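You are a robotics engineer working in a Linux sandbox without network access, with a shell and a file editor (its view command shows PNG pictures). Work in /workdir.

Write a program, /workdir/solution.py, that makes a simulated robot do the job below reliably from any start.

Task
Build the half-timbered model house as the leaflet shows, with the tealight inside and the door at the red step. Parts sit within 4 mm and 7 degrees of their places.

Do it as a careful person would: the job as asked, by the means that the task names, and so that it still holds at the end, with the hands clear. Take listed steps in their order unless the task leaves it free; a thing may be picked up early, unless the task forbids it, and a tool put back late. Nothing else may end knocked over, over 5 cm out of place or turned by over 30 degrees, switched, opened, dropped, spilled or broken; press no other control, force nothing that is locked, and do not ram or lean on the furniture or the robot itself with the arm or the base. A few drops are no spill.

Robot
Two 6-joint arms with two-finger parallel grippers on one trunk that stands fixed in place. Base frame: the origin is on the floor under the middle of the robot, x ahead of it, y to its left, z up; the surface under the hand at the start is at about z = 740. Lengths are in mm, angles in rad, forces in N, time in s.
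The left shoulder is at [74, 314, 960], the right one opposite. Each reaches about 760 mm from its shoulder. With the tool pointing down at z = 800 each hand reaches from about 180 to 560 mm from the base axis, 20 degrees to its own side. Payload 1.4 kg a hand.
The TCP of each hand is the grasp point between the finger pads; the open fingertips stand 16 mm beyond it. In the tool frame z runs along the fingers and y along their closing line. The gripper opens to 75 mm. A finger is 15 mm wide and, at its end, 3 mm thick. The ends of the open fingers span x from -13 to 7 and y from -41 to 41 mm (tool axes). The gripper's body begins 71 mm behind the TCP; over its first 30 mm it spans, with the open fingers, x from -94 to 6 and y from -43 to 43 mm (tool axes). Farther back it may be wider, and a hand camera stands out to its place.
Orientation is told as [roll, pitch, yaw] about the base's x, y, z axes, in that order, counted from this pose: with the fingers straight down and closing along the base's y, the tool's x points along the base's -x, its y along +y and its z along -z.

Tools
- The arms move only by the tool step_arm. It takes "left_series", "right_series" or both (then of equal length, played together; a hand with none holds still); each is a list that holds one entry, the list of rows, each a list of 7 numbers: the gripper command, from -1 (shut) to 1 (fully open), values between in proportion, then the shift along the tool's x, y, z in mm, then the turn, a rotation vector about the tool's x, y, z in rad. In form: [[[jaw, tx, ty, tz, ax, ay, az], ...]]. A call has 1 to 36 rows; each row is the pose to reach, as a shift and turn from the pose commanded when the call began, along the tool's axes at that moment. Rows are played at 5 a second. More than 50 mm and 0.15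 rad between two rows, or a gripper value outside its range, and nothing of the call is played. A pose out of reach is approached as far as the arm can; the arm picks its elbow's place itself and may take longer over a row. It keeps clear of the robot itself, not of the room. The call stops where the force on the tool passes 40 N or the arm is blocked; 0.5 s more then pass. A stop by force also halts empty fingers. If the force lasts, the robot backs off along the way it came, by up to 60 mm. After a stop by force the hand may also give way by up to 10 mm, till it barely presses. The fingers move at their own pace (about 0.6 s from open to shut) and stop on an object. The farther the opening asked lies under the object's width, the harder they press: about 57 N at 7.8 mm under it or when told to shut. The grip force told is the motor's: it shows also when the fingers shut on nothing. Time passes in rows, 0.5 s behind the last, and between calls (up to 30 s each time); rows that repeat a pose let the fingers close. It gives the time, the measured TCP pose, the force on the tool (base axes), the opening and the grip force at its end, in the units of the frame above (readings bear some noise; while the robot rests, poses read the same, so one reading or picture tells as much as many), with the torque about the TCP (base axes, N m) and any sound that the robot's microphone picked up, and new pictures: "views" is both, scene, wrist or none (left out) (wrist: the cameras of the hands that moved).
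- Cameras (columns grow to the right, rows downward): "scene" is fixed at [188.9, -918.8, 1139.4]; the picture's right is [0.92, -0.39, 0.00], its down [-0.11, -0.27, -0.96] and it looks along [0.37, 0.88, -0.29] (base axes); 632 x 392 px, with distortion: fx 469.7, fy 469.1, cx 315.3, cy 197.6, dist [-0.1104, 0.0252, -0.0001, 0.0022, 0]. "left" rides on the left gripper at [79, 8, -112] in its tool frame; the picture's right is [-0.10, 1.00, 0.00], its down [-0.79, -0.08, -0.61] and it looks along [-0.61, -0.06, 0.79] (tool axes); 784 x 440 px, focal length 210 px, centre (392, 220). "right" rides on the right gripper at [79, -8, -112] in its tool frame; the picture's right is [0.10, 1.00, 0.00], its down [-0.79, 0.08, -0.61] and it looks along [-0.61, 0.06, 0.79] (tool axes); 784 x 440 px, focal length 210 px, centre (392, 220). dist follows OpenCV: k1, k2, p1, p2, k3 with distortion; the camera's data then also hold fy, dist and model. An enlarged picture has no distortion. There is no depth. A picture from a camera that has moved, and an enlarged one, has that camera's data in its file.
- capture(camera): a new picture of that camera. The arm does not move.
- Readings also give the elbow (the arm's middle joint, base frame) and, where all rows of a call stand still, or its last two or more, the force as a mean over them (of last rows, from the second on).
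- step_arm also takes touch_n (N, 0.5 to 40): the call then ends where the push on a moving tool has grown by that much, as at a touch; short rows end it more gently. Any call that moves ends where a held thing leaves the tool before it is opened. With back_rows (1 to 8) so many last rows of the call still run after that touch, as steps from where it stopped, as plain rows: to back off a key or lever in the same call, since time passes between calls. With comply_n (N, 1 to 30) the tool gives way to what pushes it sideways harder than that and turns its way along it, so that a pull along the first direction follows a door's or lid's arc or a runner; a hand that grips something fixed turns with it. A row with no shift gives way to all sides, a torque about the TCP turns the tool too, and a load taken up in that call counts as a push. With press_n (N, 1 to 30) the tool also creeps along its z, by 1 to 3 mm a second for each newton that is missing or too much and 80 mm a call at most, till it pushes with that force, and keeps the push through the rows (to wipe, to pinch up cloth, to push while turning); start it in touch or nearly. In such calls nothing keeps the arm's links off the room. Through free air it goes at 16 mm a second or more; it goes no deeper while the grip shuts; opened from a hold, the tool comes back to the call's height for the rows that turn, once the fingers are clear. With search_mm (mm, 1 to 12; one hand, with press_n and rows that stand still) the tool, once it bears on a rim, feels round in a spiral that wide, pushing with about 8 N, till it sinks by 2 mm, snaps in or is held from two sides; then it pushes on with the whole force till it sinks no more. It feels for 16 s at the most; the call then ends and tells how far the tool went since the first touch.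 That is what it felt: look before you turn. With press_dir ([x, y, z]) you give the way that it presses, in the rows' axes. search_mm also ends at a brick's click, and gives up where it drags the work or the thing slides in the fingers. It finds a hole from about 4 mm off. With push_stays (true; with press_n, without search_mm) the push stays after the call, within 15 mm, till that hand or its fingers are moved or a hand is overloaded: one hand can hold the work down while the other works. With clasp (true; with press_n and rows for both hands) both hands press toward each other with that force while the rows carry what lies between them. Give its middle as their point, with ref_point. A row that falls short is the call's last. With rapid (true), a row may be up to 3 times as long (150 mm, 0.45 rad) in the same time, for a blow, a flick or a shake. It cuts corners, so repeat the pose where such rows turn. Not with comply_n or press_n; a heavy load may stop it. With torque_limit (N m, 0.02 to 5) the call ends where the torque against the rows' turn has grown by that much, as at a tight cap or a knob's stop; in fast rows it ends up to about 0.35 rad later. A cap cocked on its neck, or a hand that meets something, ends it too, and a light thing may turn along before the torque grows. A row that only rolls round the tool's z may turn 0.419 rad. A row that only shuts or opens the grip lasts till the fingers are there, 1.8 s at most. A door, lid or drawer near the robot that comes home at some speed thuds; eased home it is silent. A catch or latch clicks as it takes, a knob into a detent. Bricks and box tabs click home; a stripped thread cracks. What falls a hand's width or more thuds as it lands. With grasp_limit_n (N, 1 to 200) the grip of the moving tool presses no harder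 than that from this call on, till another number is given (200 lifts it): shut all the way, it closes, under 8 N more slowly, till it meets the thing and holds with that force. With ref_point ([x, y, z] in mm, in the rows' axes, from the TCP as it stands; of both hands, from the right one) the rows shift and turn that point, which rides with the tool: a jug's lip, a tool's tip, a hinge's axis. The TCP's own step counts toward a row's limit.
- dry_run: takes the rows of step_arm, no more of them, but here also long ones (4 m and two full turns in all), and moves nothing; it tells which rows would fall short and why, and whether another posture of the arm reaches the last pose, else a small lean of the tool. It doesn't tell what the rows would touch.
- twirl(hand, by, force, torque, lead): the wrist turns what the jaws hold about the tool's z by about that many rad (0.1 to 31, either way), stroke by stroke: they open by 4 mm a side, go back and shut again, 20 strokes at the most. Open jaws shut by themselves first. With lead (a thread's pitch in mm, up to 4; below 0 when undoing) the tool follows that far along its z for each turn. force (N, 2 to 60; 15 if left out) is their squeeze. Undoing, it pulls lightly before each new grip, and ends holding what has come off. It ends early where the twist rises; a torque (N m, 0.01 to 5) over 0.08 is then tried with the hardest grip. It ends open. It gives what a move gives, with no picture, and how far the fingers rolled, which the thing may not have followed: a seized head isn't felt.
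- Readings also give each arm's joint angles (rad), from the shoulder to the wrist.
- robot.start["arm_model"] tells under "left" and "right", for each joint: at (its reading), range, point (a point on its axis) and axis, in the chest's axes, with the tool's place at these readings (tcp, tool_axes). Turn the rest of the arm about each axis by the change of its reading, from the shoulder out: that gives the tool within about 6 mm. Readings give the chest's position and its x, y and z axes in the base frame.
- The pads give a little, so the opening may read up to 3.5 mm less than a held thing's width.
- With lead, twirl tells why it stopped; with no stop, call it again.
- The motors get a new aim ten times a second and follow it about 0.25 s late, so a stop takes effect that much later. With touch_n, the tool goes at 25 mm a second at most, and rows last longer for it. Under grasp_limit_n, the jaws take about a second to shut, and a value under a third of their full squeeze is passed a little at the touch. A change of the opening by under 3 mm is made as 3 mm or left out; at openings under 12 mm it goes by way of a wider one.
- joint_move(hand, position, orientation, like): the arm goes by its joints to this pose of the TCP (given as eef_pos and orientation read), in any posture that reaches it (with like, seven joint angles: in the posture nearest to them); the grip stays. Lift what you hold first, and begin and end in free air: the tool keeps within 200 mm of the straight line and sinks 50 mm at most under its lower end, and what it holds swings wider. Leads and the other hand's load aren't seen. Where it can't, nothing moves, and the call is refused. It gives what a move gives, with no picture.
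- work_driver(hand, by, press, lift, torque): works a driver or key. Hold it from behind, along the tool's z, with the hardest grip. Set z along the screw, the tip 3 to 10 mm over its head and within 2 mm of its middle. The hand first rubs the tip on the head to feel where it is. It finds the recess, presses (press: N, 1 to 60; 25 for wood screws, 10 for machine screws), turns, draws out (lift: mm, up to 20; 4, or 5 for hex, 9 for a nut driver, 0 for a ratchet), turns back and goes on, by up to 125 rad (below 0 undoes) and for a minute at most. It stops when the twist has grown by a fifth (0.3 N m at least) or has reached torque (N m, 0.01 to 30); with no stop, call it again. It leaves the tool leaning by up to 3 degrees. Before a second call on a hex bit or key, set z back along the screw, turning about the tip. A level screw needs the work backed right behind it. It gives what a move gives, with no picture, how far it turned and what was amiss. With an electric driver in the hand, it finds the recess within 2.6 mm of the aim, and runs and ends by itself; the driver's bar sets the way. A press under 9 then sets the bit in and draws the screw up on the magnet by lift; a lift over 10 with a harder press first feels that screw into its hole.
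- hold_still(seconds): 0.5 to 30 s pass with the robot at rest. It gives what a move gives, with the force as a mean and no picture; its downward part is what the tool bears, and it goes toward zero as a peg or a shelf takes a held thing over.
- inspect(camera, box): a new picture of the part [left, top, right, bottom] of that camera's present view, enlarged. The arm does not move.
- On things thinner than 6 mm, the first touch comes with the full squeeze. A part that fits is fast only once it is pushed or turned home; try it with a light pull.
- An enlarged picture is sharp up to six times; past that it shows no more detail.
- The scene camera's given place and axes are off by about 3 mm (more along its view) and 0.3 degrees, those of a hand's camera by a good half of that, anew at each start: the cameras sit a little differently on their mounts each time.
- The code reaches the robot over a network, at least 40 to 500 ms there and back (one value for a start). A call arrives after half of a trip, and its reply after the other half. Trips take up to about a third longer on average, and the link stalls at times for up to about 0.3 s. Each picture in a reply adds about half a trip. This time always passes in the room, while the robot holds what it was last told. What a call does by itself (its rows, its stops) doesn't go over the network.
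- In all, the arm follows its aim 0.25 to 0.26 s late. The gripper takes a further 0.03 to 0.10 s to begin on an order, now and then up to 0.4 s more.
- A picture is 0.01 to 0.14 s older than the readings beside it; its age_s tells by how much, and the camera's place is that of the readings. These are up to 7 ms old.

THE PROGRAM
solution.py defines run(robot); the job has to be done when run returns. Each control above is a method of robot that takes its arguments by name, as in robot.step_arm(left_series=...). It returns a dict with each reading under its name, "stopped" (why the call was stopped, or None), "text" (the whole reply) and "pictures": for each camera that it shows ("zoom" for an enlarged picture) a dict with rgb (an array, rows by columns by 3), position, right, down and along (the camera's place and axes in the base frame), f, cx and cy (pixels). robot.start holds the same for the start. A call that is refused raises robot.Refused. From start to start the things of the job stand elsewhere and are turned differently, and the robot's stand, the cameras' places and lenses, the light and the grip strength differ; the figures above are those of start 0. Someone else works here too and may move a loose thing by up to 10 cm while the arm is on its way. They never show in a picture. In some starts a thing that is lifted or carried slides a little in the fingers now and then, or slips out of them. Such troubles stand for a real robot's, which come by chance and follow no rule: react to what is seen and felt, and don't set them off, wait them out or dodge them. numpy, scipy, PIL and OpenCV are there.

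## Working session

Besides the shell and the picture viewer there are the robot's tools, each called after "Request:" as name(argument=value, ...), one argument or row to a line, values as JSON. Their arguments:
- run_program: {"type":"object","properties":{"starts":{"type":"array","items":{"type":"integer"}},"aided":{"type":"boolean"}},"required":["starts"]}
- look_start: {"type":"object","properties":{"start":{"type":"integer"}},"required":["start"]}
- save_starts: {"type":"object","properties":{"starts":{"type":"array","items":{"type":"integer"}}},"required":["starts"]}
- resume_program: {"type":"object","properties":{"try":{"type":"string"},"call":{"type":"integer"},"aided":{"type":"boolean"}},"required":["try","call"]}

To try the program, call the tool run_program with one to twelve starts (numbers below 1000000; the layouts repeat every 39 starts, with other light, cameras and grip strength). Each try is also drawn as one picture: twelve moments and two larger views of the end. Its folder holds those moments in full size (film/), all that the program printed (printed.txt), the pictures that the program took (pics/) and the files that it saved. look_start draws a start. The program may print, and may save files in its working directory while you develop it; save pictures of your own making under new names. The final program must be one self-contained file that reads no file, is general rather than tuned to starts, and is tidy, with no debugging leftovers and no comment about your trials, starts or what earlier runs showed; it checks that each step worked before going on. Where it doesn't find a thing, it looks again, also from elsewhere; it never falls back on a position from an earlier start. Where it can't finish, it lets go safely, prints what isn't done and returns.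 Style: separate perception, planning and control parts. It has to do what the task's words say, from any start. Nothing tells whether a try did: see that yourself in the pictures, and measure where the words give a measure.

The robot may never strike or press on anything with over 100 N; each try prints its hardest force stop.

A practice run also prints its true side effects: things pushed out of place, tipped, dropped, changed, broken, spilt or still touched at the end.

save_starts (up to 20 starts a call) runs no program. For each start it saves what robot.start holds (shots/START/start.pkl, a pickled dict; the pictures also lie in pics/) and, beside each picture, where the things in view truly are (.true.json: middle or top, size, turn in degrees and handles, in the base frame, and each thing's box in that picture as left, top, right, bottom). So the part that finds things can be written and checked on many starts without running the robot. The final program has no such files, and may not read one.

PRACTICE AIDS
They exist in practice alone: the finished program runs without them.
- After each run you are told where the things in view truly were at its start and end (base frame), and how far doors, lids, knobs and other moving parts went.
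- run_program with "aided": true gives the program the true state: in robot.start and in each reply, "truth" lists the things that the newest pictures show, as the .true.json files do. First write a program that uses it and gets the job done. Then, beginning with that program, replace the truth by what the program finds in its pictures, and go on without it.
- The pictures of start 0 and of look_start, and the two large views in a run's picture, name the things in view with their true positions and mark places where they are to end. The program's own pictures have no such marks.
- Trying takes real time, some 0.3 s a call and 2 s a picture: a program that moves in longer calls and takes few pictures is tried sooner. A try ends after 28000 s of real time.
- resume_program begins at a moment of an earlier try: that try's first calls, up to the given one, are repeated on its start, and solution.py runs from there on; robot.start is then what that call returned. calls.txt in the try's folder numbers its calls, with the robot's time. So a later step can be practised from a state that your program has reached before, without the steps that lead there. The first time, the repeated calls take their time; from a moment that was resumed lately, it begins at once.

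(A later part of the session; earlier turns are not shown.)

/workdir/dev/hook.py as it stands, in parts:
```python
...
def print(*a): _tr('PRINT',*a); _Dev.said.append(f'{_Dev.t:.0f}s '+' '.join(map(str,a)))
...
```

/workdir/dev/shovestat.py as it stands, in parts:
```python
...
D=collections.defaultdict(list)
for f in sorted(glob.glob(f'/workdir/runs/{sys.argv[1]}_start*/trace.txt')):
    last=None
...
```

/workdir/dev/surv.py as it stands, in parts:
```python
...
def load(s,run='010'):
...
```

Request:
run_program(
  starts=[234,235,236,237,238,239,240,241,242,243,244,245],
)

```text
start 234: the program ran to its end; ended at 866 s after 452 calls; force stops 0; side effects: none; picture: runs/031_start234/film.png
truly, at the start (base frame, mm): house plinth middle [392.0, 59.0, 754.0], turned 152.0 degrees; electric tealight middle [650.0, 225.0, 756.0], turned -153.0 degrees; corner post middle [348.0, 504.0, 803.0], turned 2.0 degrees; corner post middle [400.0, 505.0, 803.0], turned -88.0 degrees; corner post middle [452.0, 507.0, 803.0], turned 2.0 degrees; corner post middle [350.0, 452.0, 803.0], turned -88.0 degrees; wall post middle [402.0, 453.0, 797.0], turned 2.0 degrees; wall post middle [454.0, 455.0, 797.0], turned -88.0 degrees; door panel middle [423.0, 366.0, 783.0], turned -100.0 degrees; window panel middle [404.0, 260.0, 783.0], turned -100.0 degrees; plaster panel middle [468.0, 359.0, 783.0], turned -100.0 degrees; plaster panel middle [450.0, 252.0, 783.0], turned -100.0 degrees; brick panel middle [513.0, 351.0, 783.0], turned -100.0 degrees; brick panel middle [495.0, 244.0, 783.0], turned -100.0 degrees; timber frame middle [444.0, -175.0, 747.0], turned -105.0 degrees; house gable middle [415.0, -346.0, 777.0], turned 125.0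 degrees
truly, at the end (base frame, mm): house plinth middle [342.0, 64.0, 754.0], turned 171.0 degrees; electric tealight middle [343.0, 63.0, 780.0], turned 94.0 degrees; corner post middle [260.0, 31.0, 810.0], turned -9.0 degrees; corner post middle [408.0, 7.0, 810.0], turned 81.0 degrees; corner post middle [275.0, 120.0, 810.0], turned -97.0 degrees; corner post middle [424.0, 96.0, 810.0], turned 172.0 degrees; wall post middle [335.0, 20.0, 804.0], turned 170.0 degrees; wall post middle [350.0, 109.0, 804.0], turned 171.0 degrees; door panel middle [422.0, 366.0, 783.0], turned -100.0 degrees; window panel middle [198.0, 65.0, 750.0], turned 34.0 degrees; plaster panel middle [371.0, 14.0, 803.0], turned 169.0 degrees; plaster panel middle [298.0, 26.0, 803.0], turned 172.0 degrees; brick panel middle [417.0, 51.0, 803.0], turned 80.0 degrees; brick panel middle [268.0, 75.0, 803.0], turned -100.0 degrees; timber frame middle [444.0, -175.0, 747.0], turned -105.0 degrees; house gable middle [415.0, -346.0, 777.0], turned 125.0 degrees
Setback: the left arm stopped: stopped in row 11 (left hand): the held thing left the tool; the commanded pose is now the measured one.
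Setback: the window panel stands 16.0 mm and 2 degrees off.
Setback: the window panel isn't where it was.
Setback: the window panel isn't where it was.
Setback: the window panel stands 4.7 mm and 4 degrees off.
Setback: the window panel isn't where it was.
Setback: the window panel isn't where it was.
Setback: the window panel isn't where it was.
Setback: the window panel isn't where it was.
Setback: the window panel stands 4.3 mm and 3 degrees off.
Not built in: window panel, door panel, timber frame, gable, gable, ridge beam, roof half, roof half, chimney.

start 235: the program ran to its end; ended at 1928 s after 935 calls; force stops 1, the hardest at 40 N; side effects: none; picture: runs/031_start235/film.png
truly, at the start (base frame, mm): house plinth middle [468.0, 72.0, 754.0], turned -84.0 degrees; electric tealight middle [673.0, 76.0, 756.0], turned -119.0 degrees; corner post middle [361.0, 526.0, 803.0], turned -1.0 degrees; corner post middle [413.0, 525.0, 803.0], turned -91.0 degrees; corner post middle [465.0, 524.0, 803.0], turned -1.0 degrees; corner post middle [360.0, 474.0, 803.0], turned -91.0 degrees; wall post middle [412.0, 473.0, 797.0], turned -1.0 degrees; wall post middle [464.0, 472.0, 797.0], turned -91.0 degrees; door panel middle [373.0, 369.0, 783.0], turned -96.0 degrees; window panel middle [363.0, 262.0, 783.0], turned -96.0 degrees; plaster panel middle [419.0, 364.0, 783.0], turned -96.0 degrees; plaster panel middle [408.0, 257.0, 783.0], turned -96.0 degrees; brick panel middle [465.0, 360.0, 783.0], turned -96.0 degrees; brick panel middle [454.0, 252.0, 783.0], turned -96.0 degrees; timber frame middle [268.0, -121.0, 747.0], turned -6.0 degrees; house gable middle [387.0, -313.0, 777.0], turned 90.0 degrees
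truly, at the end (base frame, mm): house plinth middle [372.0, 68.0, 754.0], turned -11.0 degrees; corner post middle [291.0, 37.0, 810.0], turned -11.0 degrees; corner post middle [438.0, 10.0, 810.0], turned 79.0 degrees; corner post middle [307.0, 126.0, 810.0], turned -101.0 degrees; corner post middle [455.0, 98.0, 810.0], turned 170.0 degrees; wall post middle [364.0, 24.0, 804.0], turned -11.0 degrees; wall post middle [381.0, 112.0, 804.0], turned 169.0 degrees; door panel middle [328.0, 31.0, 803.0], turned 170.0 degrees; window panel middle [402.0, 16.0, 803.0], turned -11.0 degrees; plaster panel middle [418.0, 105.0, 803.0], turned 169.0 degrees; plaster panel middle [344.0, 119.0, 803.0], turned -11.0 degrees; brick panel middle [446.0, 55.0, 803.0], turned 80.0 degrees; timber frame middle [372.0, 68.0, 849.0], turned -11.0 degrees; house gable middle [448.0, 55.0, 894.0], turned 169.0 degrees; house gable middle [300.0, 82.0, 894.0], turned 169.0 degrees; ridge beam middle [392.0, 65.0, 940.0], turned -11.0 degrees
Setback: the chimney doesn't go into its place.
Setback: the chimney doesn't go into its place.
Setback: the chimney isn't where it was.
Setback: the plinth isn't where it was.
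Setback: the plinth isn't where it was.
Setback: the plinth isn't where it was.
The house is built.

start 236: the program ran to its end; ended at 1252 s after 708 calls; force stops 2, the hardest at 40 N; side effects: none; picture: runs/031_start236/film.png
truly, at the start (base frame, mm): house plinth middle [451.0, 59.0, 754.0], turned -31.0 degrees; electric tealight middle [651.0, 208.0, 756.0], turned -125.0 degrees; corner post middle [443.0, 518.0, 803.0], turned -3.0 degrees; corner post middle [495.0, 515.0, 803.0], turned -93.0 degrees; corner post middle [547.0, 513.0, 803.0], turned -3.0 degrees; corner post middle [440.0, 466.0, 803.0], turned -93.0 degrees; wall post middle [492.0, 463.0, 797.0], turned -3.0 degrees; wall post middle [544.0, 461.0, 797.0], turned -93.0 degrees; door panel middle [455.0, 362.0, 783.0], turned -86.0 degrees; window panel middle [462.0, 254.0, 783.0], turned -86.0 degrees; plaster panel middle [501.0, 365.0, 783.0], turned -86.0 degrees; plaster panel middle [508.0, 257.0, 783.0], turned -86.0 degrees; brick panel middle [547.0, 368.0, 783.0], turned -86.0 degrees; brick panel middle [554.0, 260.0, 783.0], turned -86.0 degrees; timber frame middle [477.0, -200.0, 747.0], turned -126.0 degrees; house gable middle [435.0, -397.0, 777.0], turned -106.0 degrees
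truly, at the end (base frame, mm): house plinth middle [387.0, 104.0, 754.0], turned -11.0 degrees; corner post middle [469.0, 134.0, 810.0], turned 170.0 degrees; corner post middle [321.0, 162.0, 810.0], turned -101.0 degrees; corner post middle [304.0, 74.0, 810.0], turned -11.0 degrees; corner post middle [452.0, 46.0, 810.0], turned 79.0 degrees; wall post middle [395.0, 148.0, 804.0], turned 169.0 degrees; wall post middle [379.0, 60.0, 804.0], turned 169.0 degrees; door panel middle [341.0, 67.0, 803.0], turned 169.0 degrees; window panel middle [416.0, 53.0, 803.0], turned -11.0 degrees; plaster panel middle [432.0, 140.0, 803.0], turned 170.0 degrees; plaster panel middle [358.0, 155.0, 803.0], turned -11.0 degrees; brick panel middle [313.0, 118.0, 803.0], turned 79.0 degrees; timber frame middle [386.0, 104.0, 849.0], turned -10.0 degrees; house gable middle [461.0, 90.0, 894.0], turned -10.0 degrees; house gable middle [313.0, 118.0, 894.0], turned -10.0 degrees; ridge beam middle [389.0, 104.0, 936.0], turned 169.0 degrees
Setback: the right arm can't reach that far.
Setback: the left arm stopped: stopped in row 9 (left hand): the force on the tool passed its limit at 40 N (the readings are from after the stop); the commanded pose is now the measured one.
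The house is built.

start 237: the program ran to its end; ended at 1505 s after 752 calls; force stops 0; side effects: none; picture: runs/031_start237/film.png
truly, at the start (base frame, mm): house plinth middle [420.0, 5.0, 754.0], turned -84.0 degrees; electric tealight middle [670.0, 74.0, 756.0], turned -133.0 degrees; corner post middle [281.0, 412.0, 803.0], turned -16.0 degrees; corner post middle [331.0, 398.0, 803.0], turned -106.0 degrees; corner post middle [381.0, 384.0, 803.0], turned -16.0 degrees; corner post middle [267.0, 362.0, 803.0], turned -106.0 degrees; wall post middle [317.0, 348.0, 797.0], turned -16.0 degrees; wall post middle [367.0, 334.0, 797.0], turned -106.0 degrees; door panel middle [454.0, 294.0, 783.0], turned -92.0 degrees; window panel middle [451.0, 186.0, 783.0], turned -92.0 degrees; plaster panel middle [500.0, 293.0, 783.0], turned -92.0 degrees; plaster panel middle [497.0, 185.0, 783.0], turned -92.0 degrees; brick panel middle [546.0, 291.0, 783.0], turned -92.0 degrees; brick panel middle [543.0, 183.0, 783.0], turned -92.0 degrees; timber frame middle [418.0, -215.0, 747.0], turned 33.0 degrees; house gable middle [391.0, -388.0, 777.0], turned -44.0 degrees
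truly, at the end (base frame, mm): house plinth middle [346.0, 40.0, 754.0], turned -71.0 degrees; corner post middle [279.0, 97.0, 810.0], turned -71.0 degrees; corner post middle [413.0, -16.0, 810.0], turned 109.0 degrees; corner post middle [328.0, -46.0, 810.0], turned 19.0 degrees; corner post middle [365.0, 125.0, 810.0], turned -159.0 degrees; wall post middle [304.0, 25.0, 804.0], turned -70.0 degrees; wall post middle [389.0, 55.0, 804.0], turned -72.0 degrees; door panel middle [292.0, 61.0, 803.0], turned 109.0 degrees; window panel middle [316.0, -10.0, 803.0], turned -71.0 degrees; plaster panel middle [401.0, 19.0, 803.0], turned -72.0 degrees; brick panel middle [322.0, 111.0, 803.0], turned -162.0 degrees; brick panel middle [371.0, -31.0, 803.0], turned 20.0 degrees; timber frame middle [346.0, 40.0, 849.0], turned 109.0 degrees; house gable middle [321.0, 111.0, 894.0], turned -71.0 degrees; house gable middle [371.0, -31.0, 894.0], turned -71.0 degrees; ridge beam middle [347.0, 39.0, 936.0], turned -71.0 degrees
Setback: the tealight isn't where it was.
Setback: the gable isn't where it was.
Setback: the ridge beam has shifted in the fingers.
Setback: the right arm stopped: stopped in row 7 (right hand): the held thing left the tool; the commanded pose is now the measured one.
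The house is built.

start 238: the program ran to its end; ended at 1330 s after 706 calls; force stops 0; side effects: none; picture: runs/031_start238/film.png
truly, at the start (base frame, mm): house plinth middle [459.0, -28.0, 754.0], turned -86.0 degrees; electric tealight middle [637.0, 145.0, 756.0], turned -167.0 degrees; corner post middle [305.0, 341.0, 803.0], turned -9.0 degrees; corner post middle [356.0, 333.0, 803.0], turned -99.0 degrees; corner post middle [407.0, 326.0, 803.0], turned -9.0 degrees; corner post middle [297.0, 290.0, 803.0], turned -99.0 degrees; wall post middle [348.0, 282.0, 797.0], turned -9.0 degrees; wall post middle [399.0, 274.0, 797.0], turned -99.0 degrees; door panel middle [475.0, 254.0, 783.0], turned -89.0 degrees; window panel middle [476.0, 146.0, 783.0], turned -89.0 degrees; plaster panel middle [521.0, 254.0, 783.0], turned -89.0 degrees; plaster panel middle [522.0, 146.0, 783.0], turned -89.0 degrees; brick panel middle [567.0, 255.0, 783.0], turned -89.0 degrees; brick panel middle [568.0, 147.0, 783.0], turned -89.0 degrees; timber frame middle [483.0, -271.0, 747.0], turned -72.0 degrees; house gable middle [314.0, -503.0, 777.0], turned -26.0 degrees
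truly, at the end (base frame, mm): house plinth middle [333.0, 58.0, 754.0], turned -82.0 degrees; corner post middle [298.0, -22.0, 810.0], turned 7.0 degrees; corner post middle [368.0, 138.0, 810.0], turned -172.0 degrees; corner post middle [387.0, -10.0, 810.0], turned 97.0 degrees; corner post middle [278.0, 126.0, 810.0], turned -82.0 degrees; wall post middle [288.0, 52.0, 804.0], turned 98.0 degrees; wall post middle [378.0, 64.0, 804.0], turned -82.0 degrees; door panel middle [283.0, 89.0, 803.0], turned -83.0 degrees; window panel middle [293.0, 16.0, 803.0], turned -83.0 degrees; brick panel middle [343.0, -17.0, 803.0], turned 8.0 degrees; timber frame middle [333.0, 59.0, 849.0], turned -83.0 degrees; house gable middle [324.0, 133.0, 894.0], turned 97.0 degrees; house gable middle [343.0, -16.0, 894.0], turned 97.0 degrees; ridge beam middle [333.0, 59.0, 936.0], turned -83.0 degrees; roof half middle [283.0, 54.0, 910.0], turned -83.0 degrees; roof half middle [383.0, 65.0, 910.0], turned 97.0 degrees
Setback: the corner post isn't where it was.
Setback: the corner post isn't where it was.
Setback: the corner post isn't where it was.
Setback: the corner post stands 12.0 mm and 15 degrees off.
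Setback: the roof half isn't where it was.
The house is built.

start 239: the program ran to its end; ended at 1313 s after 731 calls; force stops 0; side effects: none; picture: runs/031_start239/film.png
truly, at the start (base frame, mm): house plinth middle [353.0, 12.0, 754.0], turned 72.0 degrees; electric tealight middle [500.0, 72.0, 756.0], turned -165.0 degrees; corner post middle [274.0, 458.0, 803.0], turned -11.0 degrees; corner post middle [325.0, 448.0, 803.0], turned -101.0 degrees; corner post middle [376.0, 438.0, 803.0], turned -11.0 degrees; corner post middle [264.0, 407.0, 803.0], turned -101.0 degrees; wall post middle [315.0, 397.0, 797.0], turned -11.0 degrees; wall post middle [366.0, 387.0, 797.0], turned -101.0 degrees; door panel middle [445.0, 313.0, 783.0], turned -92.0 degrees; window panel middle [442.0, 205.0, 783.0], turned -92.0 degrees; plaster panel middle [491.0, 312.0, 783.0], turned -92.0 degrees; plaster panel middle [488.0, 204.0, 783.0], turned -92.0 degrees; brick panel middle [537.0, 311.0, 783.0], turned -92.0 degrees; brick panel middle [534.0, 203.0, 783.0], turned -92.0 degrees; timber frame middle [340.0, -253.0, 747.0], turned -14.0 degrees; house gable middle [444.0, -388.0, 777.0], turned -93.0 degrees
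truly, at the end (base frame, mm): house plinth middle [343.0, 34.0, 754.0], turned 3.0 degrees; electric tealight middle [343.0, 34.0, 780.0], turned -5.0 degrees; corner post middle [415.0, 83.0, 810.0], turned -177.0 degrees; corner post middle [420.0, -7.0, 810.0], turned 92.0 degrees; corner post middle [270.0, -14.0, 810.0], turned 2.0 degrees; corner post middle [265.0, 76.0, 810.0], turned -87.0 degrees; wall post middle [345.0, -11.0, 804.0], turned 2.0 degrees; wall post middle [340.0, 79.0, 804.0], turned -177.0 degrees; door panel middle [308.0, -13.0, 803.0], turned 3.0 degrees; window panel middle [382.0, -9.0, 803.0], turned 3.0 degrees; plaster panel middle [303.0, 77.0, 803.0], turned 3.0 degrees; plaster panel middle [378.0, 81.0, 803.0], turned 3.0 degrees; brick panel middle [267.0, 31.0, 803.0], turned 93.0 degrees; brick panel middle [417.0, 39.0, 803.0], turned -87.0 degrees; timber frame middle [342.0, 35.0, 849.0], turned 3.0 degrees; house gable middle [418.0, 38.0, 894.0], turned 3.0 degrees
The house is built.

start 240: the program ran to its end; ended at 1375 s after 703 calls; force stops 0; side effects: none; picture: runs/031_start240/film.png
truly, at the start (base frame, mm): house plinth middle [436.0, 19.0, 754.0], turned -95.0 degrees; electric tealight middle [681.0, 3.0, 756.0], turned -149.0 degrees; corner post middle [323.0, 472.0, 803.0], turned -4.0 degrees; corner post middle [374.0, 469.0, 803.0], turned -94.0 degrees; corner post middle [426.0, 465.0, 803.0], turned -4.0 degrees; corner post middle [319.0, 421.0, 803.0], turned -94.0 degrees; wall post middle [371.0, 417.0, 797.0], turned -4.0 degrees; wall post middle [422.0, 413.0, 797.0], turned -94.0 degrees; door panel middle [430.0, 317.0, 783.0], turned -88.0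 degrees; window panel middle [434.0, 209.0, 783.0], turned -88.0 degrees; plaster panel middle [476.0, 319.0, 783.0], turned -88.0 degrees; plaster panel middle [480.0, 211.0, 783.0], turned -88.0 degrees; brick panel middle [522.0, 321.0, 783.0], turned -88.0 degrees; brick panel middle [526.0, 213.0, 783.0], turned -88.0 degrees; timber frame middle [306.0, -185.0, 747.0], turned 8.0 degrees; house gable middle [358.0, -366.0, 777.0], turned 25.0 degrees
truly, at the end (base frame, mm): house plinth middle [321.0, 51.0, 754.0], turned -85.0 degrees; electric tealight middle [322.0, 50.0, 780.0], turned 129.0 degrees; corner post middle [269.0, 122.0, 810.0], turned -85.0 degrees; corner post middle [374.0, -20.0, 810.0], turned 95.0 degrees; corner post middle [284.0, -28.0, 810.0], turned 5.0 degrees; corner post middle [359.0, 130.0, 810.0], turned -173.0 degrees; wall post middle [367.0, 55.0, 804.0], turned -85.0 degrees; wall post middle [276.0, 47.0, 804.0], turned -85.0 degrees; door panel middle [273.0, 84.0, 803.0], turned -85.0 degrees; window panel middle [280.0, 9.0, 803.0], turned -85.0 degrees; plaster panel middle [370.0, 18.0, 803.0], turned -85.0 degrees; brick panel middle [314.0, 126.0, 803.0], turned -176.0 degrees; brick panel middle [329.0, -24.0, 803.0], turned 5.0 degrees; timber frame middle [321.0, 52.0, 849.0], turned -85.0 degrees; house gable middle [314.0, 126.0, 894.0], turned 96.0 degrees; house gable middle [329.0, -23.0, 894.0], turned 95.0 degrees
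Setback: the gable has shifted in the fingers.
Setback: the left arm stopped: stopped in row 5 (left hand): the held thing left the tool; the commanded pose is now the measured one.
Setback: the left arm stopped: stopped in row 5 (left hand): the held thing left the tool; the commanded pose is now the measured one.
Setback: the roof half isn't where it was.
Setback: the left arm has no clear way.
Setback: the right arm has no clear way.
The house is built.

start 241: the program ran to its end; ended at 1383 s after 705 calls; force stops 0; side effects: none; picture: runs/031_start241/film.png
truly, at the start (base frame, mm): house plinth middle [436.0, -87.0, 754.0], turned 26.0 degrees; electric tealight middle [668.0, -28.0, 756.0], turned 111.0 degrees; corner post middle [348.0, 378.0, 803.0], turned -9.0 degrees; corner post middle [400.0, 370.0, 803.0], turned -99.0 degrees; corner post middle [451.0, 362.0, 803.0], turned -9.0 degrees; corner post middle [340.0, 327.0, 803.0], turned -99.0 degrees; wall post middle [391.0, 319.0, 797.0], turned -9.0 degrees; wall post middle [442.0, 310.0, 797.0], turned -99.0 degrees; door panel middle [465.0, 202.0, 783.0], turned -93.0 degrees; window panel middle [459.0, 94.0, 783.0], turned -93.0 degrees; plaster panel middle [511.0, 199.0, 783.0], turned -93.0 degrees; plaster panel middle [505.0, 92.0, 783.0], turned -93.0 degrees; brick panel middle [557.0, 197.0, 783.0], turned -93.0 degrees; brick panel middle [551.0, 89.0, 783.0], turned -93.0 degrees; timber frame middle [317.0, -319.0, 747.0], turned 60.0 degrees; house gable middle [619.0, -368.0, 777.0], turned 9.0 degrees
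truly, at the end (base frame, mm): house plinth middle [361.0, -99.0, 754.0], turned -2.0 degrees; electric tealight middle [362.0, -98.0, 780.0], turned -154.0 degrees; corner post middle [438.0, -56.0, 810.0], turned 178.0 degrees; corner post middle [435.0, -146.0, 810.0], turned 88.0 degrees; corner post middle [285.0, -141.0, 810.0], turned -2.0 degrees; corner post middle [288.0, -51.0, 810.0], turned -93.0 degrees; wall post middle [363.0, -54.0, 804.0], turned -4.0 degrees; wall post middle [360.0, -144.0, 804.0], turned 178.0 degrees; door panel middle [322.0, -143.0, 803.0], turned -2.0 degrees; window panel middle [398.0, -145.0, 803.0], turned 179.0 degrees; plaster panel middle [325.0, -53.0, 803.0], turned -2.0 degrees; plaster panel middle [400.0, -56.0, 803.0], turned -2.0 degrees; brick panel middle [286.0, -95.0, 803.0], turned -92.0 degrees; brick panel middle [437.0, -101.0, 803.0], turned -92.0 degrees; timber frame middle [361.0, -99.0, 849.0], turned 178.0 degrees; house gable middle [437.0, -101.0, 894.0], turned 178.0 degrees
The house is built.

start 242: the program ran to its end; ended at 1153 s after 628 calls; force stops 0; side effects: none; picture: runs/031_start242/film.png
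truly, at the start (base frame, mm): house plinth middle [379.0, -22.0, 754.0], turned 16.0 degrees; electric tealight middle [646.0, -2.0, 756.0], turned 65.0 degrees; corner post middle [421.0, 437.0, 803.0], turned -15.0 degrees; corner post middle [472.0, 424.0, 803.0], turned -105.0 degrees; corner post middle [522.0, 410.0, 803.0], turned -15.0 degrees; corner post middle [408.0, 387.0, 803.0], turned -105.0 degrees; wall post middle [458.0, 373.0, 797.0], turned -15.0 degrees; wall post middle [508.0, 360.0, 797.0], turned -105.0 degrees; door panel middle [424.0, 259.0, 783.0], turned -85.0 degrees; window panel middle [434.0, 152.0, 783.0], turned -85.0 degrees; plaster panel middle [470.0, 264.0, 783.0], turned -85.0 degrees; plaster panel middle [480.0, 156.0, 783.0], turned -85.0 degrees; brick panel middle [516.0, 268.0, 783.0], turned -85.0 degrees; brick panel middle [525.0, 160.0, 783.0], turned -85.0 degrees; timber frame middle [364.0, -269.0, 747.0], turned -158.0 degrees; house gable middle [368.0, -398.0, 777.0], turned -101.0 degrees
truly, at the end (base frame, mm): house plinth middle [349.0, -39.0, 754.0], turned 6.0 degrees; electric tealight middle [350.0, -40.0, 780.0], turned 28.0 degrees; corner post middle [279.0, -91.0, 810.0], turned 5.0 degrees; corner post middle [428.0, -77.0, 810.0], turned 96.0 degrees; corner post middle [420.0, 13.0, 810.0], turned -175.0 degrees; corner post middle [271.0, -1.0, 810.0], turned -84.0 degrees; wall post middle [345.0, 5.0, 804.0], turned 5.0 degrees; wall post middle [354.0, -84.0, 804.0], turned -174.0 degrees; door panel middle [317.0, -88.0, 803.0], turned 5.0 degrees; window panel middle [391.0, -81.0, 803.0], turned 5.0 degrees; plaster panel middle [308.0, 2.0, 803.0], turned 5.0 degrees; plaster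 panel middle [382.0, 9.0, 803.0], turned 5.0 degrees; brick panel middle [275.0, -47.0, 803.0], turned -85.0 degrees; brick panel middle [424.0, -33.0, 803.0], turned -85.0 degrees; timber frame middle [349.0, -39.0, 849.0], turned 6.0 degrees; house gable middle [425.0, -33.0, 894.0], turned 5.0 degrees
The house is built.

start 243: the program ran to its end; ended at 1255 s after 666 calls; force stops 0; side effects: none; picture: runs/031_start243/film.png
truly, at the start (base frame, mm): house plinth middle [431.0, 122.0, 754.0], turned -8.0 degrees; electric tealight middle [663.0, 247.0, 756.0], turned 86.0 degrees; corner post middle [399.0, 570.0, 803.0], turned -14.0 degrees; corner post middle [449.0, 558.0, 803.0], turned -104.0 degrees; corner post middle [500.0, 545.0, 803.0], turned -14.0 degrees; corner post middle [386.0, 520.0, 803.0], turned -104.0 degrees; wall post middle [437.0, 507.0, 797.0], turned -14.0 degrees; wall post middle [487.0, 495.0, 797.0], turned -104.0 degrees; door panel middle [441.0, 394.0, 783.0], turned -85.0 degrees; window panel middle [450.0, 286.0, 783.0], turned -85.0 degrees; plaster panel middle [487.0, 398.0, 783.0], turned -85.0 degrees; plaster panel middle [496.0, 290.0, 783.0], turned -85.0 degrees; brick panel middle [533.0, 402.0, 783.0], turned -85.0 degrees; brick panel middle [542.0, 294.0, 783.0], turned -85.0 degrees; timber frame middle [444.0, -172.0, 747.0], turned -81.0 degrees; house gable middle [731.0, -113.0, 777.0], turned -2.0 degrees
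truly, at the end (base frame, mm): house plinth middle [375.0, 121.0, 754.0], turned 0.0 degrees; corner post middle [300.0, 76.0, 810.0], turned 0.0 degrees; corner post middle [449.0, 166.0, 810.0], turned -179.0 degrees; corner post middle [299.0, 166.0, 810.0], turned -90.0 degrees; corner post middle [450.0, 76.0, 810.0], turned 90.0 degrees; wall post middle [375.0, 76.0, 804.0], turned 0.0 degrees; wall post middle [375.0, 166.0, 804.0], turned 179.0 degrees; door panel middle [337.0, 76.0, 803.0], turned -180.0 degrees; window panel middle [412.0, 76.0, 803.0], turned 0.0 degrees; plaster panel middle [337.0, 166.0, 803.0], turned -180.0 degrees; plaster panel middle [412.0, 166.0, 803.0], turned 0.0 degrees; brick panel middle [299.0, 121.0, 803.0], turned 90.0 degrees; timber frame middle [374.0, 121.0, 849.0], turned 0.0 degrees; house gable middle [300.0, 121.0, 894.0], turned 0.0 degrees; house gable middle [450.0, 122.0, 894.0], turned -180.0 degrees; ridge beam middle [375.0, 121.0, 936.0], turned -180.0 degrees
Setback: the plaster panel stands 5.2 mm and 2 degrees off.
Setback: the left arm can't reach that far.
Setback: the roof half isn't where it was.
The house is built.

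start 244: the program ran to its end; ended at 1573 s after 824 calls; force stops 0; side effects: house roof is still touched; picture: runs/031_start244/film.png
truly, at the start (base frame, mm): house plinth middle [456.0, -92.0, 754.0], turned -95.0 degrees; electric tealight middle [578.0, 175.0, 756.0], turned 9.0 degrees; corner post middle [374.0, 419.0, 803.0], turned -34.0 degrees; corner post middle [417.0, 390.0, 803.0], turned -124.0 degrees; corner post middle [460.0, 360.0, 803.0], turned -34.0 degrees; corner post middle [344.0, 376.0, 803.0], turned -124.0 degrees; wall post middle [387.0, 346.0, 797.0], turned -34.0 degrees; wall post middle [431.0, 317.0, 797.0], turned -124.0 degrees; door panel middle [350.0, 201.0, 783.0], turned -85.0 degrees; window panel middle [358.0, 93.0, 783.0], turned -85.0 degrees; plaster panel middle [395.0, 204.0, 783.0], turned -85.0 degrees; plaster panel middle [404.0, 97.0, 783.0], turned -85.0 degrees; brick panel middle [441.0, 208.0, 783.0], turned -85.0 degrees; brick panel middle [450.0, 100.0, 783.0], turned -85.0 degrees; timber frame middle [261.0, -276.0, 747.0], turned 130.0 degrees; house gable middle [481.0, -445.0, 777.0], turned -88.0 degrees
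truly, at the end (base frame, mm): house plinth middle [360.0, -85.0, 754.0], turned -25.0 degrees; corner post middle [312.0, -12.0, 810.0], turned -115.0 degrees; corner post middle [409.0, -158.0, 810.0], turned 65.0 degrees; corner post middle [273.0, -94.0, 810.0], turned -25.0 degrees; corner post middle [448.0, -76.0, 810.0], turned 155.0 degrees; wall post middle [340.0, -126.0, 804.0], turned -26.0 degrees; wall post middle [379.0, -44.0, 804.0], turned 155.0 degrees; door panel middle [307.0, -109.0, 803.0], turned -25.0 degrees; window panel middle [375.0, -142.0, 803.0], turned 155.0 degrees; plaster panel middle [346.0, -28.0, 803.0], turned -25.0 degrees; plaster panel middle [413.0, -60.0, 803.0], turned 156.0 degrees; brick panel middle [292.0, -53.0, 803.0], turned -115.0 degrees; brick panel middle [429.0, -117.0, 803.0], turned -115.0 degrees; timber frame middle [360.0, -85.0, 849.0], turned 155.0 degrees; house gable middle [293.0, -54.0, 894.0], turned -25.0 degrees; house gable middle [429.0, -116.0, 894.0], turned -25.0 degrees
Setback: the post rack stands elsewhere now.
Setback: the left arm can't reach that far.
Setback: the right arm can't reach that far.
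Setback: the right arm can't reach that far.
Setback: the right arm has no clear way.
Setback: the right arm has no clear way.
Setback: the right arm has no clear way.
Setback: the right arm has no clear way.
Setback: the right arm has no clear way.
Setback: the right arm has no clear way.
Setback: the right arm has no clear way.
Setback: the right arm has no clear way.
Setback: the right arm has no clear way.
Setback: the right arm has no clear way.
Setback: the right arm has no clear way.
Setback: the right arm has no clear way.
Setback: the right arm has no clear way.
Setback: the right arm has no clear way.
Setback: the right arm has no clear way.
Setback: the right arm has no clear way.
Not built in: roof half, chimney.

start 245: the program ran to its end; ended at 1428 s after 722 calls; force stops 0; side effects: none; picture: runs/031_start245/film.png
truly, at the start (base frame, mm): house plinth middle [371.0, -46.0, 754.0], turned 108.0 degrees; electric tealight middle [519.0, 38.0, 756.0], turned 5.0 degrees; corner post middle [394.0, 405.0, 803.0], turned 14.0 degrees; corner post middle [445.0, 418.0, 803.0], turned -76.0 degrees; corner post middle [495.0, 430.0, 803.0], turned 14.0 degrees; corner post middle [407.0, 355.0, 803.0], turned -76.0 degrees; wall post middle [457.0, 367.0, 797.0], turned 14.0 degrees; wall post middle [508.0, 380.0, 797.0], turned -76.0 degrees; door panel middle [449.0, 260.0, 783.0], turned -88.0 degrees; window panel middle [452.0, 152.0, 783.0], turned -88.0 degrees; plaster panel middle [495.0, 262.0, 783.0], turned -88.0 degrees; plaster panel middle [498.0, 154.0, 783.0], turned -88.0 degrees; brick panel middle [541.0, 263.0, 783.0], turned -88.0 degrees; brick panel middle [544.0, 155.0, 783.0], turned -88.0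 degrees; timber frame middle [505.0, -270.0, 747.0], turned -90.0 degrees; house gable middle [360.0, -335.0, 777.0], turned -139.0 degrees
truly, at the end (base frame, mm): house plinth middle [274.0, 151.0, 754.0], turned 103.0 degrees; electric tealight middle [273.0, 150.0, 780.0], turned -153.0 degrees; corner post middle [335.0, 88.0, 810.0], turned 103.0 degrees; corner post middle [300.0, 234.0, 810.0], turned -165.0 degrees; corner post middle [247.0, 68.0, 810.0], turned 13.0 degrees; corner post middle [212.0, 214.0, 810.0], turned -76.0 degrees; wall post middle [230.0, 140.0, 804.0], turned 103.0 degrees; wall post middle [317.0, 161.0, 804.0], turned 103.0 degrees; door panel middle [449.0, 260.0, 783.0], turned -88.0 degrees; window panel middle [452.0, 152.0, 783.0], turned -88.0 degrees; plaster panel middle [394.0, -155.0, 743.0], turned 33.0 degrees; plaster panel middle [238.0, 104.0, 803.0], turned -77.0 degrees; brick panel middle [541.0, 263.0, 783.0], turned -89.0 degrees; brick panel middle [291.0, 78.0, 803.0], turned 13.0 degrees; timber frame middle [505.0, -270.0, 747.0], turned -90.0 degrees; house gable middle [360.0, -335.0, 777.0], turned -139.0 degrees
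Setback: the brick panel stands 9.4 mm and 15 degrees off.
Setback: the plinth stands elsewhere now.
Setback: the brick panel isn't where it was.
Setback: the brick panel stands 8.7 mm and 19 degrees off.
Setback: the brick panel isn't where it was.
Setback: the brick panel stands 8.7 mm and 4 degrees off.
Setback: the corner post isn't where it was.
Setback: the corner post isn't where it was.
Setback: the corner post stands 9.6 mm and 11 degrees off.
Setback: the plinth isn't where it was.
Setback: the corner post has shifted in the fingers.
Setback: the plaster panel isn't where it was.
Setback: the plaster panel isn't where it was.
Not built in: plaster panel, brick panel, window panel, door panel, timber frame, gable, gable, ridge beam, roof half, roof half, chimney.
```

```bash
cd /workdir; ls runs/031_start234; ls runs/031_start234/pics | sed -n '1,6p'; ls runs/031_start234/pics | wc -l; sed -n 1,5p runs/031_start234/calls.txt; cat runs/031_start234/pics/$(ls runs/031_start234/pics | grep json | sed -n 10p); cat dev/lastpics.py
```

```text
calls.txt
film
film.png
pics
printed.txt
solution.py
000_left.json
000_left.png
000_right.json
000_right.png
000_scene.json
000_scene.png
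330
1 0.8 s joint_move
2 2.3 s step_arm
3 2.5 s inspect
4 3.5 s joint_move
5 6.0 s step_arm
{"position": [350.5, 174.6, 906.5], "right": [0.5532, 0.8288, 0.0843], "down": [0.5612, -0.4456, 0.6975], "along": [0.6157, -0.3385, -0.7116], "f": 366.8, "cx": 684.4, "cy": 384.1, "age_s": 0.05}"""dev/lastpics.py RUN [starts]: the last two pictures of each try -> v/m.png"""
import cv2,glob,sys,numpy as np
run=sys.argv[1]; ims=[]
for d in [f'/workdir/runs/{run}_start{s}' for s in sys.argv[2:]] or sorted(glob.glob(f'/workdir/runs/{run}_start*')):
    fs=sorted(glob.glob(d+'/pics/*_zoom.png'),key=lambda f:int(f.split('/')[-1].split('_')[0]))[-2:]
    for f in fs:
        im=cv2.imread(f); h,w=im.shape[:2]; s=min(480/w,300/h); im=cv2.resize(im,None,fx=s,fy=s,interpolation=cv2.INTER_AREA)
        im=(255*(im/255.)**0.7).astype(np.uint8); c=np.zeros((300,480,3),np.uint8); c[:im.shape[0],:im.shape[1]]=im[:300,:480]
        cv2.putText(c,d.split('start')[1],(5,290),0,.8,(0,255,255),2); ims.append(c)
while len(ims)%4: ims.append(0*ims[0])
cv2.imwrite('/workdir/v/m.png',np.vstack([np.hstack(ims[k:k+4]) for k in range(0,len(ims),4)]))
```

```bash
cd /workdir && cat > dev/pics.py <<'EOF'
"""dev/pics.py RUN_startN: lists pictures with calls and times; with picture numbers: tiles them -> v/m.png"""
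import cv2,glob,sys,json,numpy as np
d=f'/workdir/runs/{sys.argv[1]}'
fs=sorted(glob.glob(d+'/pics/*_zoom.png'),key=lambda f:int(f.split('/')[-1].split('_')[0]))
ins=[l.split() for l in open(d+'/calls.txt') if 'inspect' in l]
if len(sys.argv)==2 or sys.argv[2]=='-l':
    a,b=map(int,sys.argv[3:5]) if len(sys.argv)>3 else (0,9999)
    print(len(fs),len(ins))
    for k,(f,l) in enumerate(zip(fs,ins)):
        if a<=k<=b: j=json.load(open(f[:-3]+'json')); print(k,f.split('/')[-1],'c'+l[0],l[1],np.round(j['position']),'z%.1f'%(j['f']/210))
    sys.exit()
ks=[k for a in sys.argv[2:] for k in (range(int(a.split('-')[0]),int(a.split('-')[1])+1) if '-' in a else [int(a)])]
cols=2 if len(ks)<=6 else 3 if len(ks)<=12 else 4; w=1568//cols; h=w*440//784; ims=[]
for k in ks:
    im=cv2.resize(cv2.imread(fs[k]),(w,h),interpolation=cv2.INTER_AREA); im=(255*(im/255.)**0.7).astype(np.uint8)
    if abs(json.load(open(fs[k][:-3]+'json'))['down'][2])>0 and json.load(open(fs[k][:-3]+'json'))['down'][2]>0: im=np.ascontiguousarray(im[::-1,::-1])
    cv2.putText(im,f'{k} c{ins[k][0]} {float(ins[k][1]):.0f}s',(5,18),0,.55,(0,255,255),2); ims.append(im)
while len(ims)%cols: ims.append(0*ims[0])
cv2.imwrite('/workdir/v/m.png',np.vstack([np.hstack(ims[k:k+cols]) for k in range(0,len(ims),cols)]))
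EOF
python3 dev/pics.py 031_start235 -l 250 400 | cut -c1-70 | awk 'NR==1 || NR%6==0'; cat runs/031_start235/printed.txt | head -3
```

```text
348 348
254 792_zoom.png c733 1488.8 [365. -70. 993.] z3.3
260 801_zoom.png c742 1505.7 [ 364.  -65. 1010.] z3.2
266 810_zoom.png c751 1522.5 [366. -62. 998.] z3.1
272 824_zoom.png c764 1549.6 [ 244.   83. 1012.] z3.3
278 834_zoom.png c774 1568.0 [ 243.   82. 1006.] z3.4
284 845_zoom.png c785 1587.4 [ 242.   82. 1002.] z3.4
290 855_zoom.png c795 1605.7 [ 241.   81. 1004.] z3.5
296 866_zoom.png c805 1623.9 [ 243.   82. 1004.] z3.4
302 877_zoom.png c816 1647.8 [ 362.  -75. 1023.] z1.2
308 893_zoom.png c832 1678.2 [ 365.  -68. 1023.] z1.0
314 903_zoom.png c842 1703.2 [304. 337. 789.] z5.0
320 920_zoom.png c858 1740.0 [ 155.   38. 1038.] z2.1
326 934_zoom.png c872 1776.0 [ 516.  260. 1072.] z2.2
332 950_zoom.png c887 1812.8 [ 273. -238. 1056.] z1.9
338 964_zoom.png c901 1847.6 [ 250.  -56. 1050.] z1.9
344 986_zoom.png c922 1895.5 [ 357.   13. 1126.] z3.7
Setback: the chimney doesn't go into its place.
Setback: the chimney doesn't go into its place.
Setback: the chimney isn't where it was.
```

```bash
cd /workdir && python3 dev/pics.py 031_start235 236 237 238 239 240 241 242 243 268 269 270 271 272 273 298 299 300 301 302 303 344 345 346 347
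```

```text
(no output)
```

View /workdir/v/m.png

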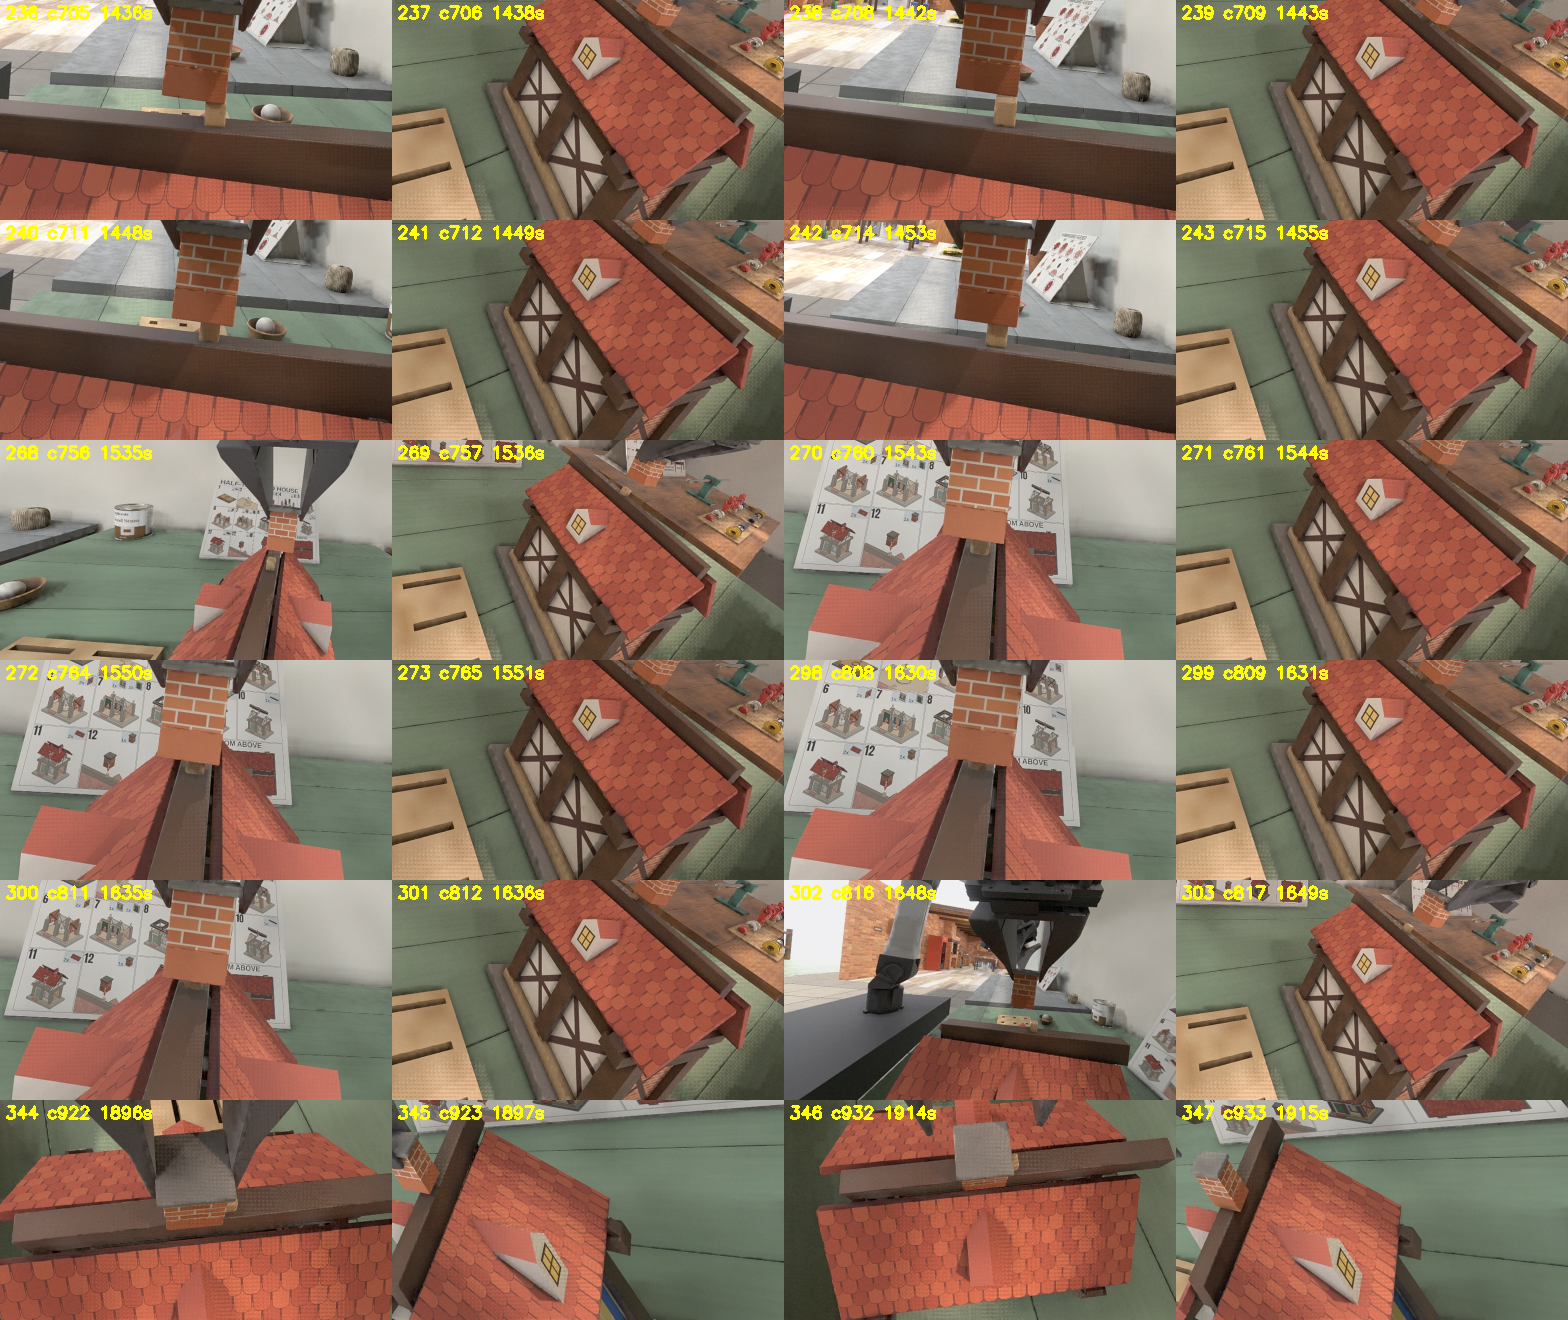

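```bash
cd /workdir && python3 dev/pics.py 031_start235 188-211
```

```text
(no output)
```

View /workdir/v/m.png

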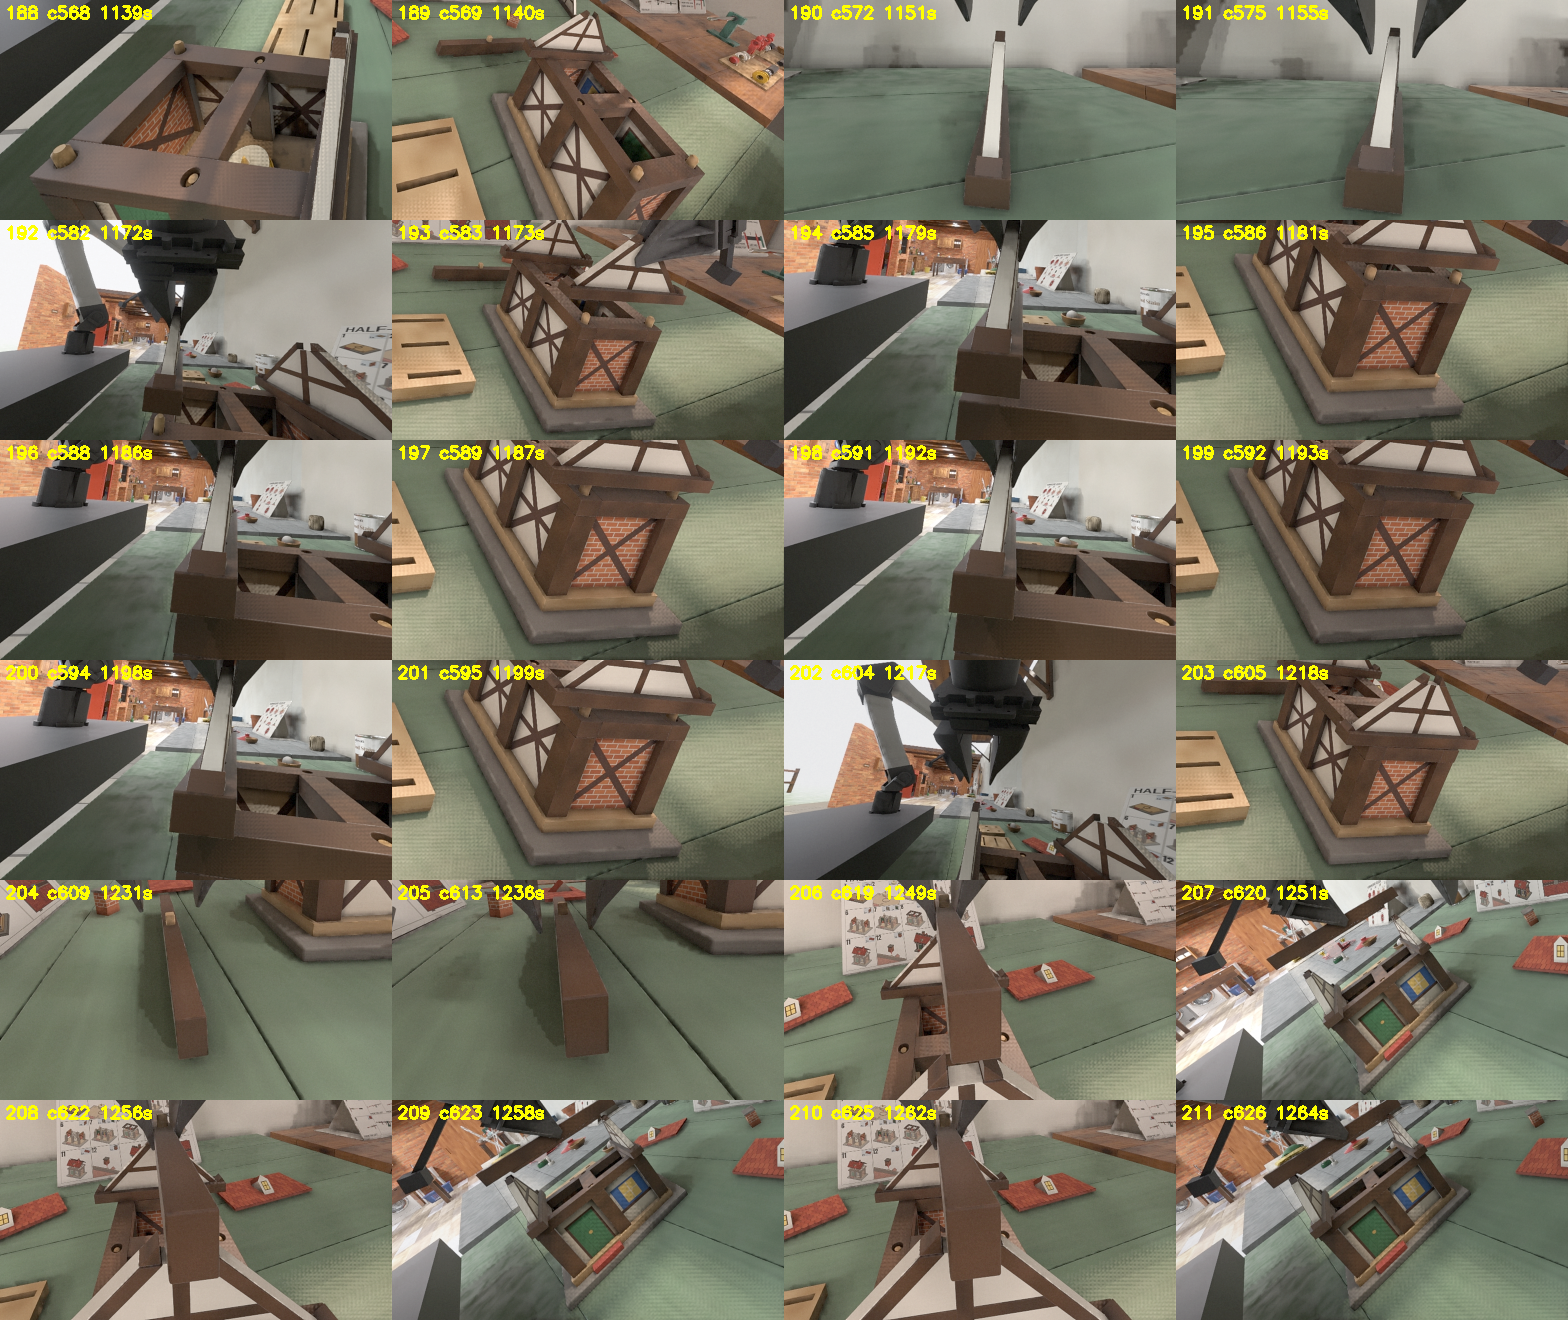

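```bash
cd /workdir && python3 dev/pics.py 031_start235 209 212-222
```

```text
(no output)
```

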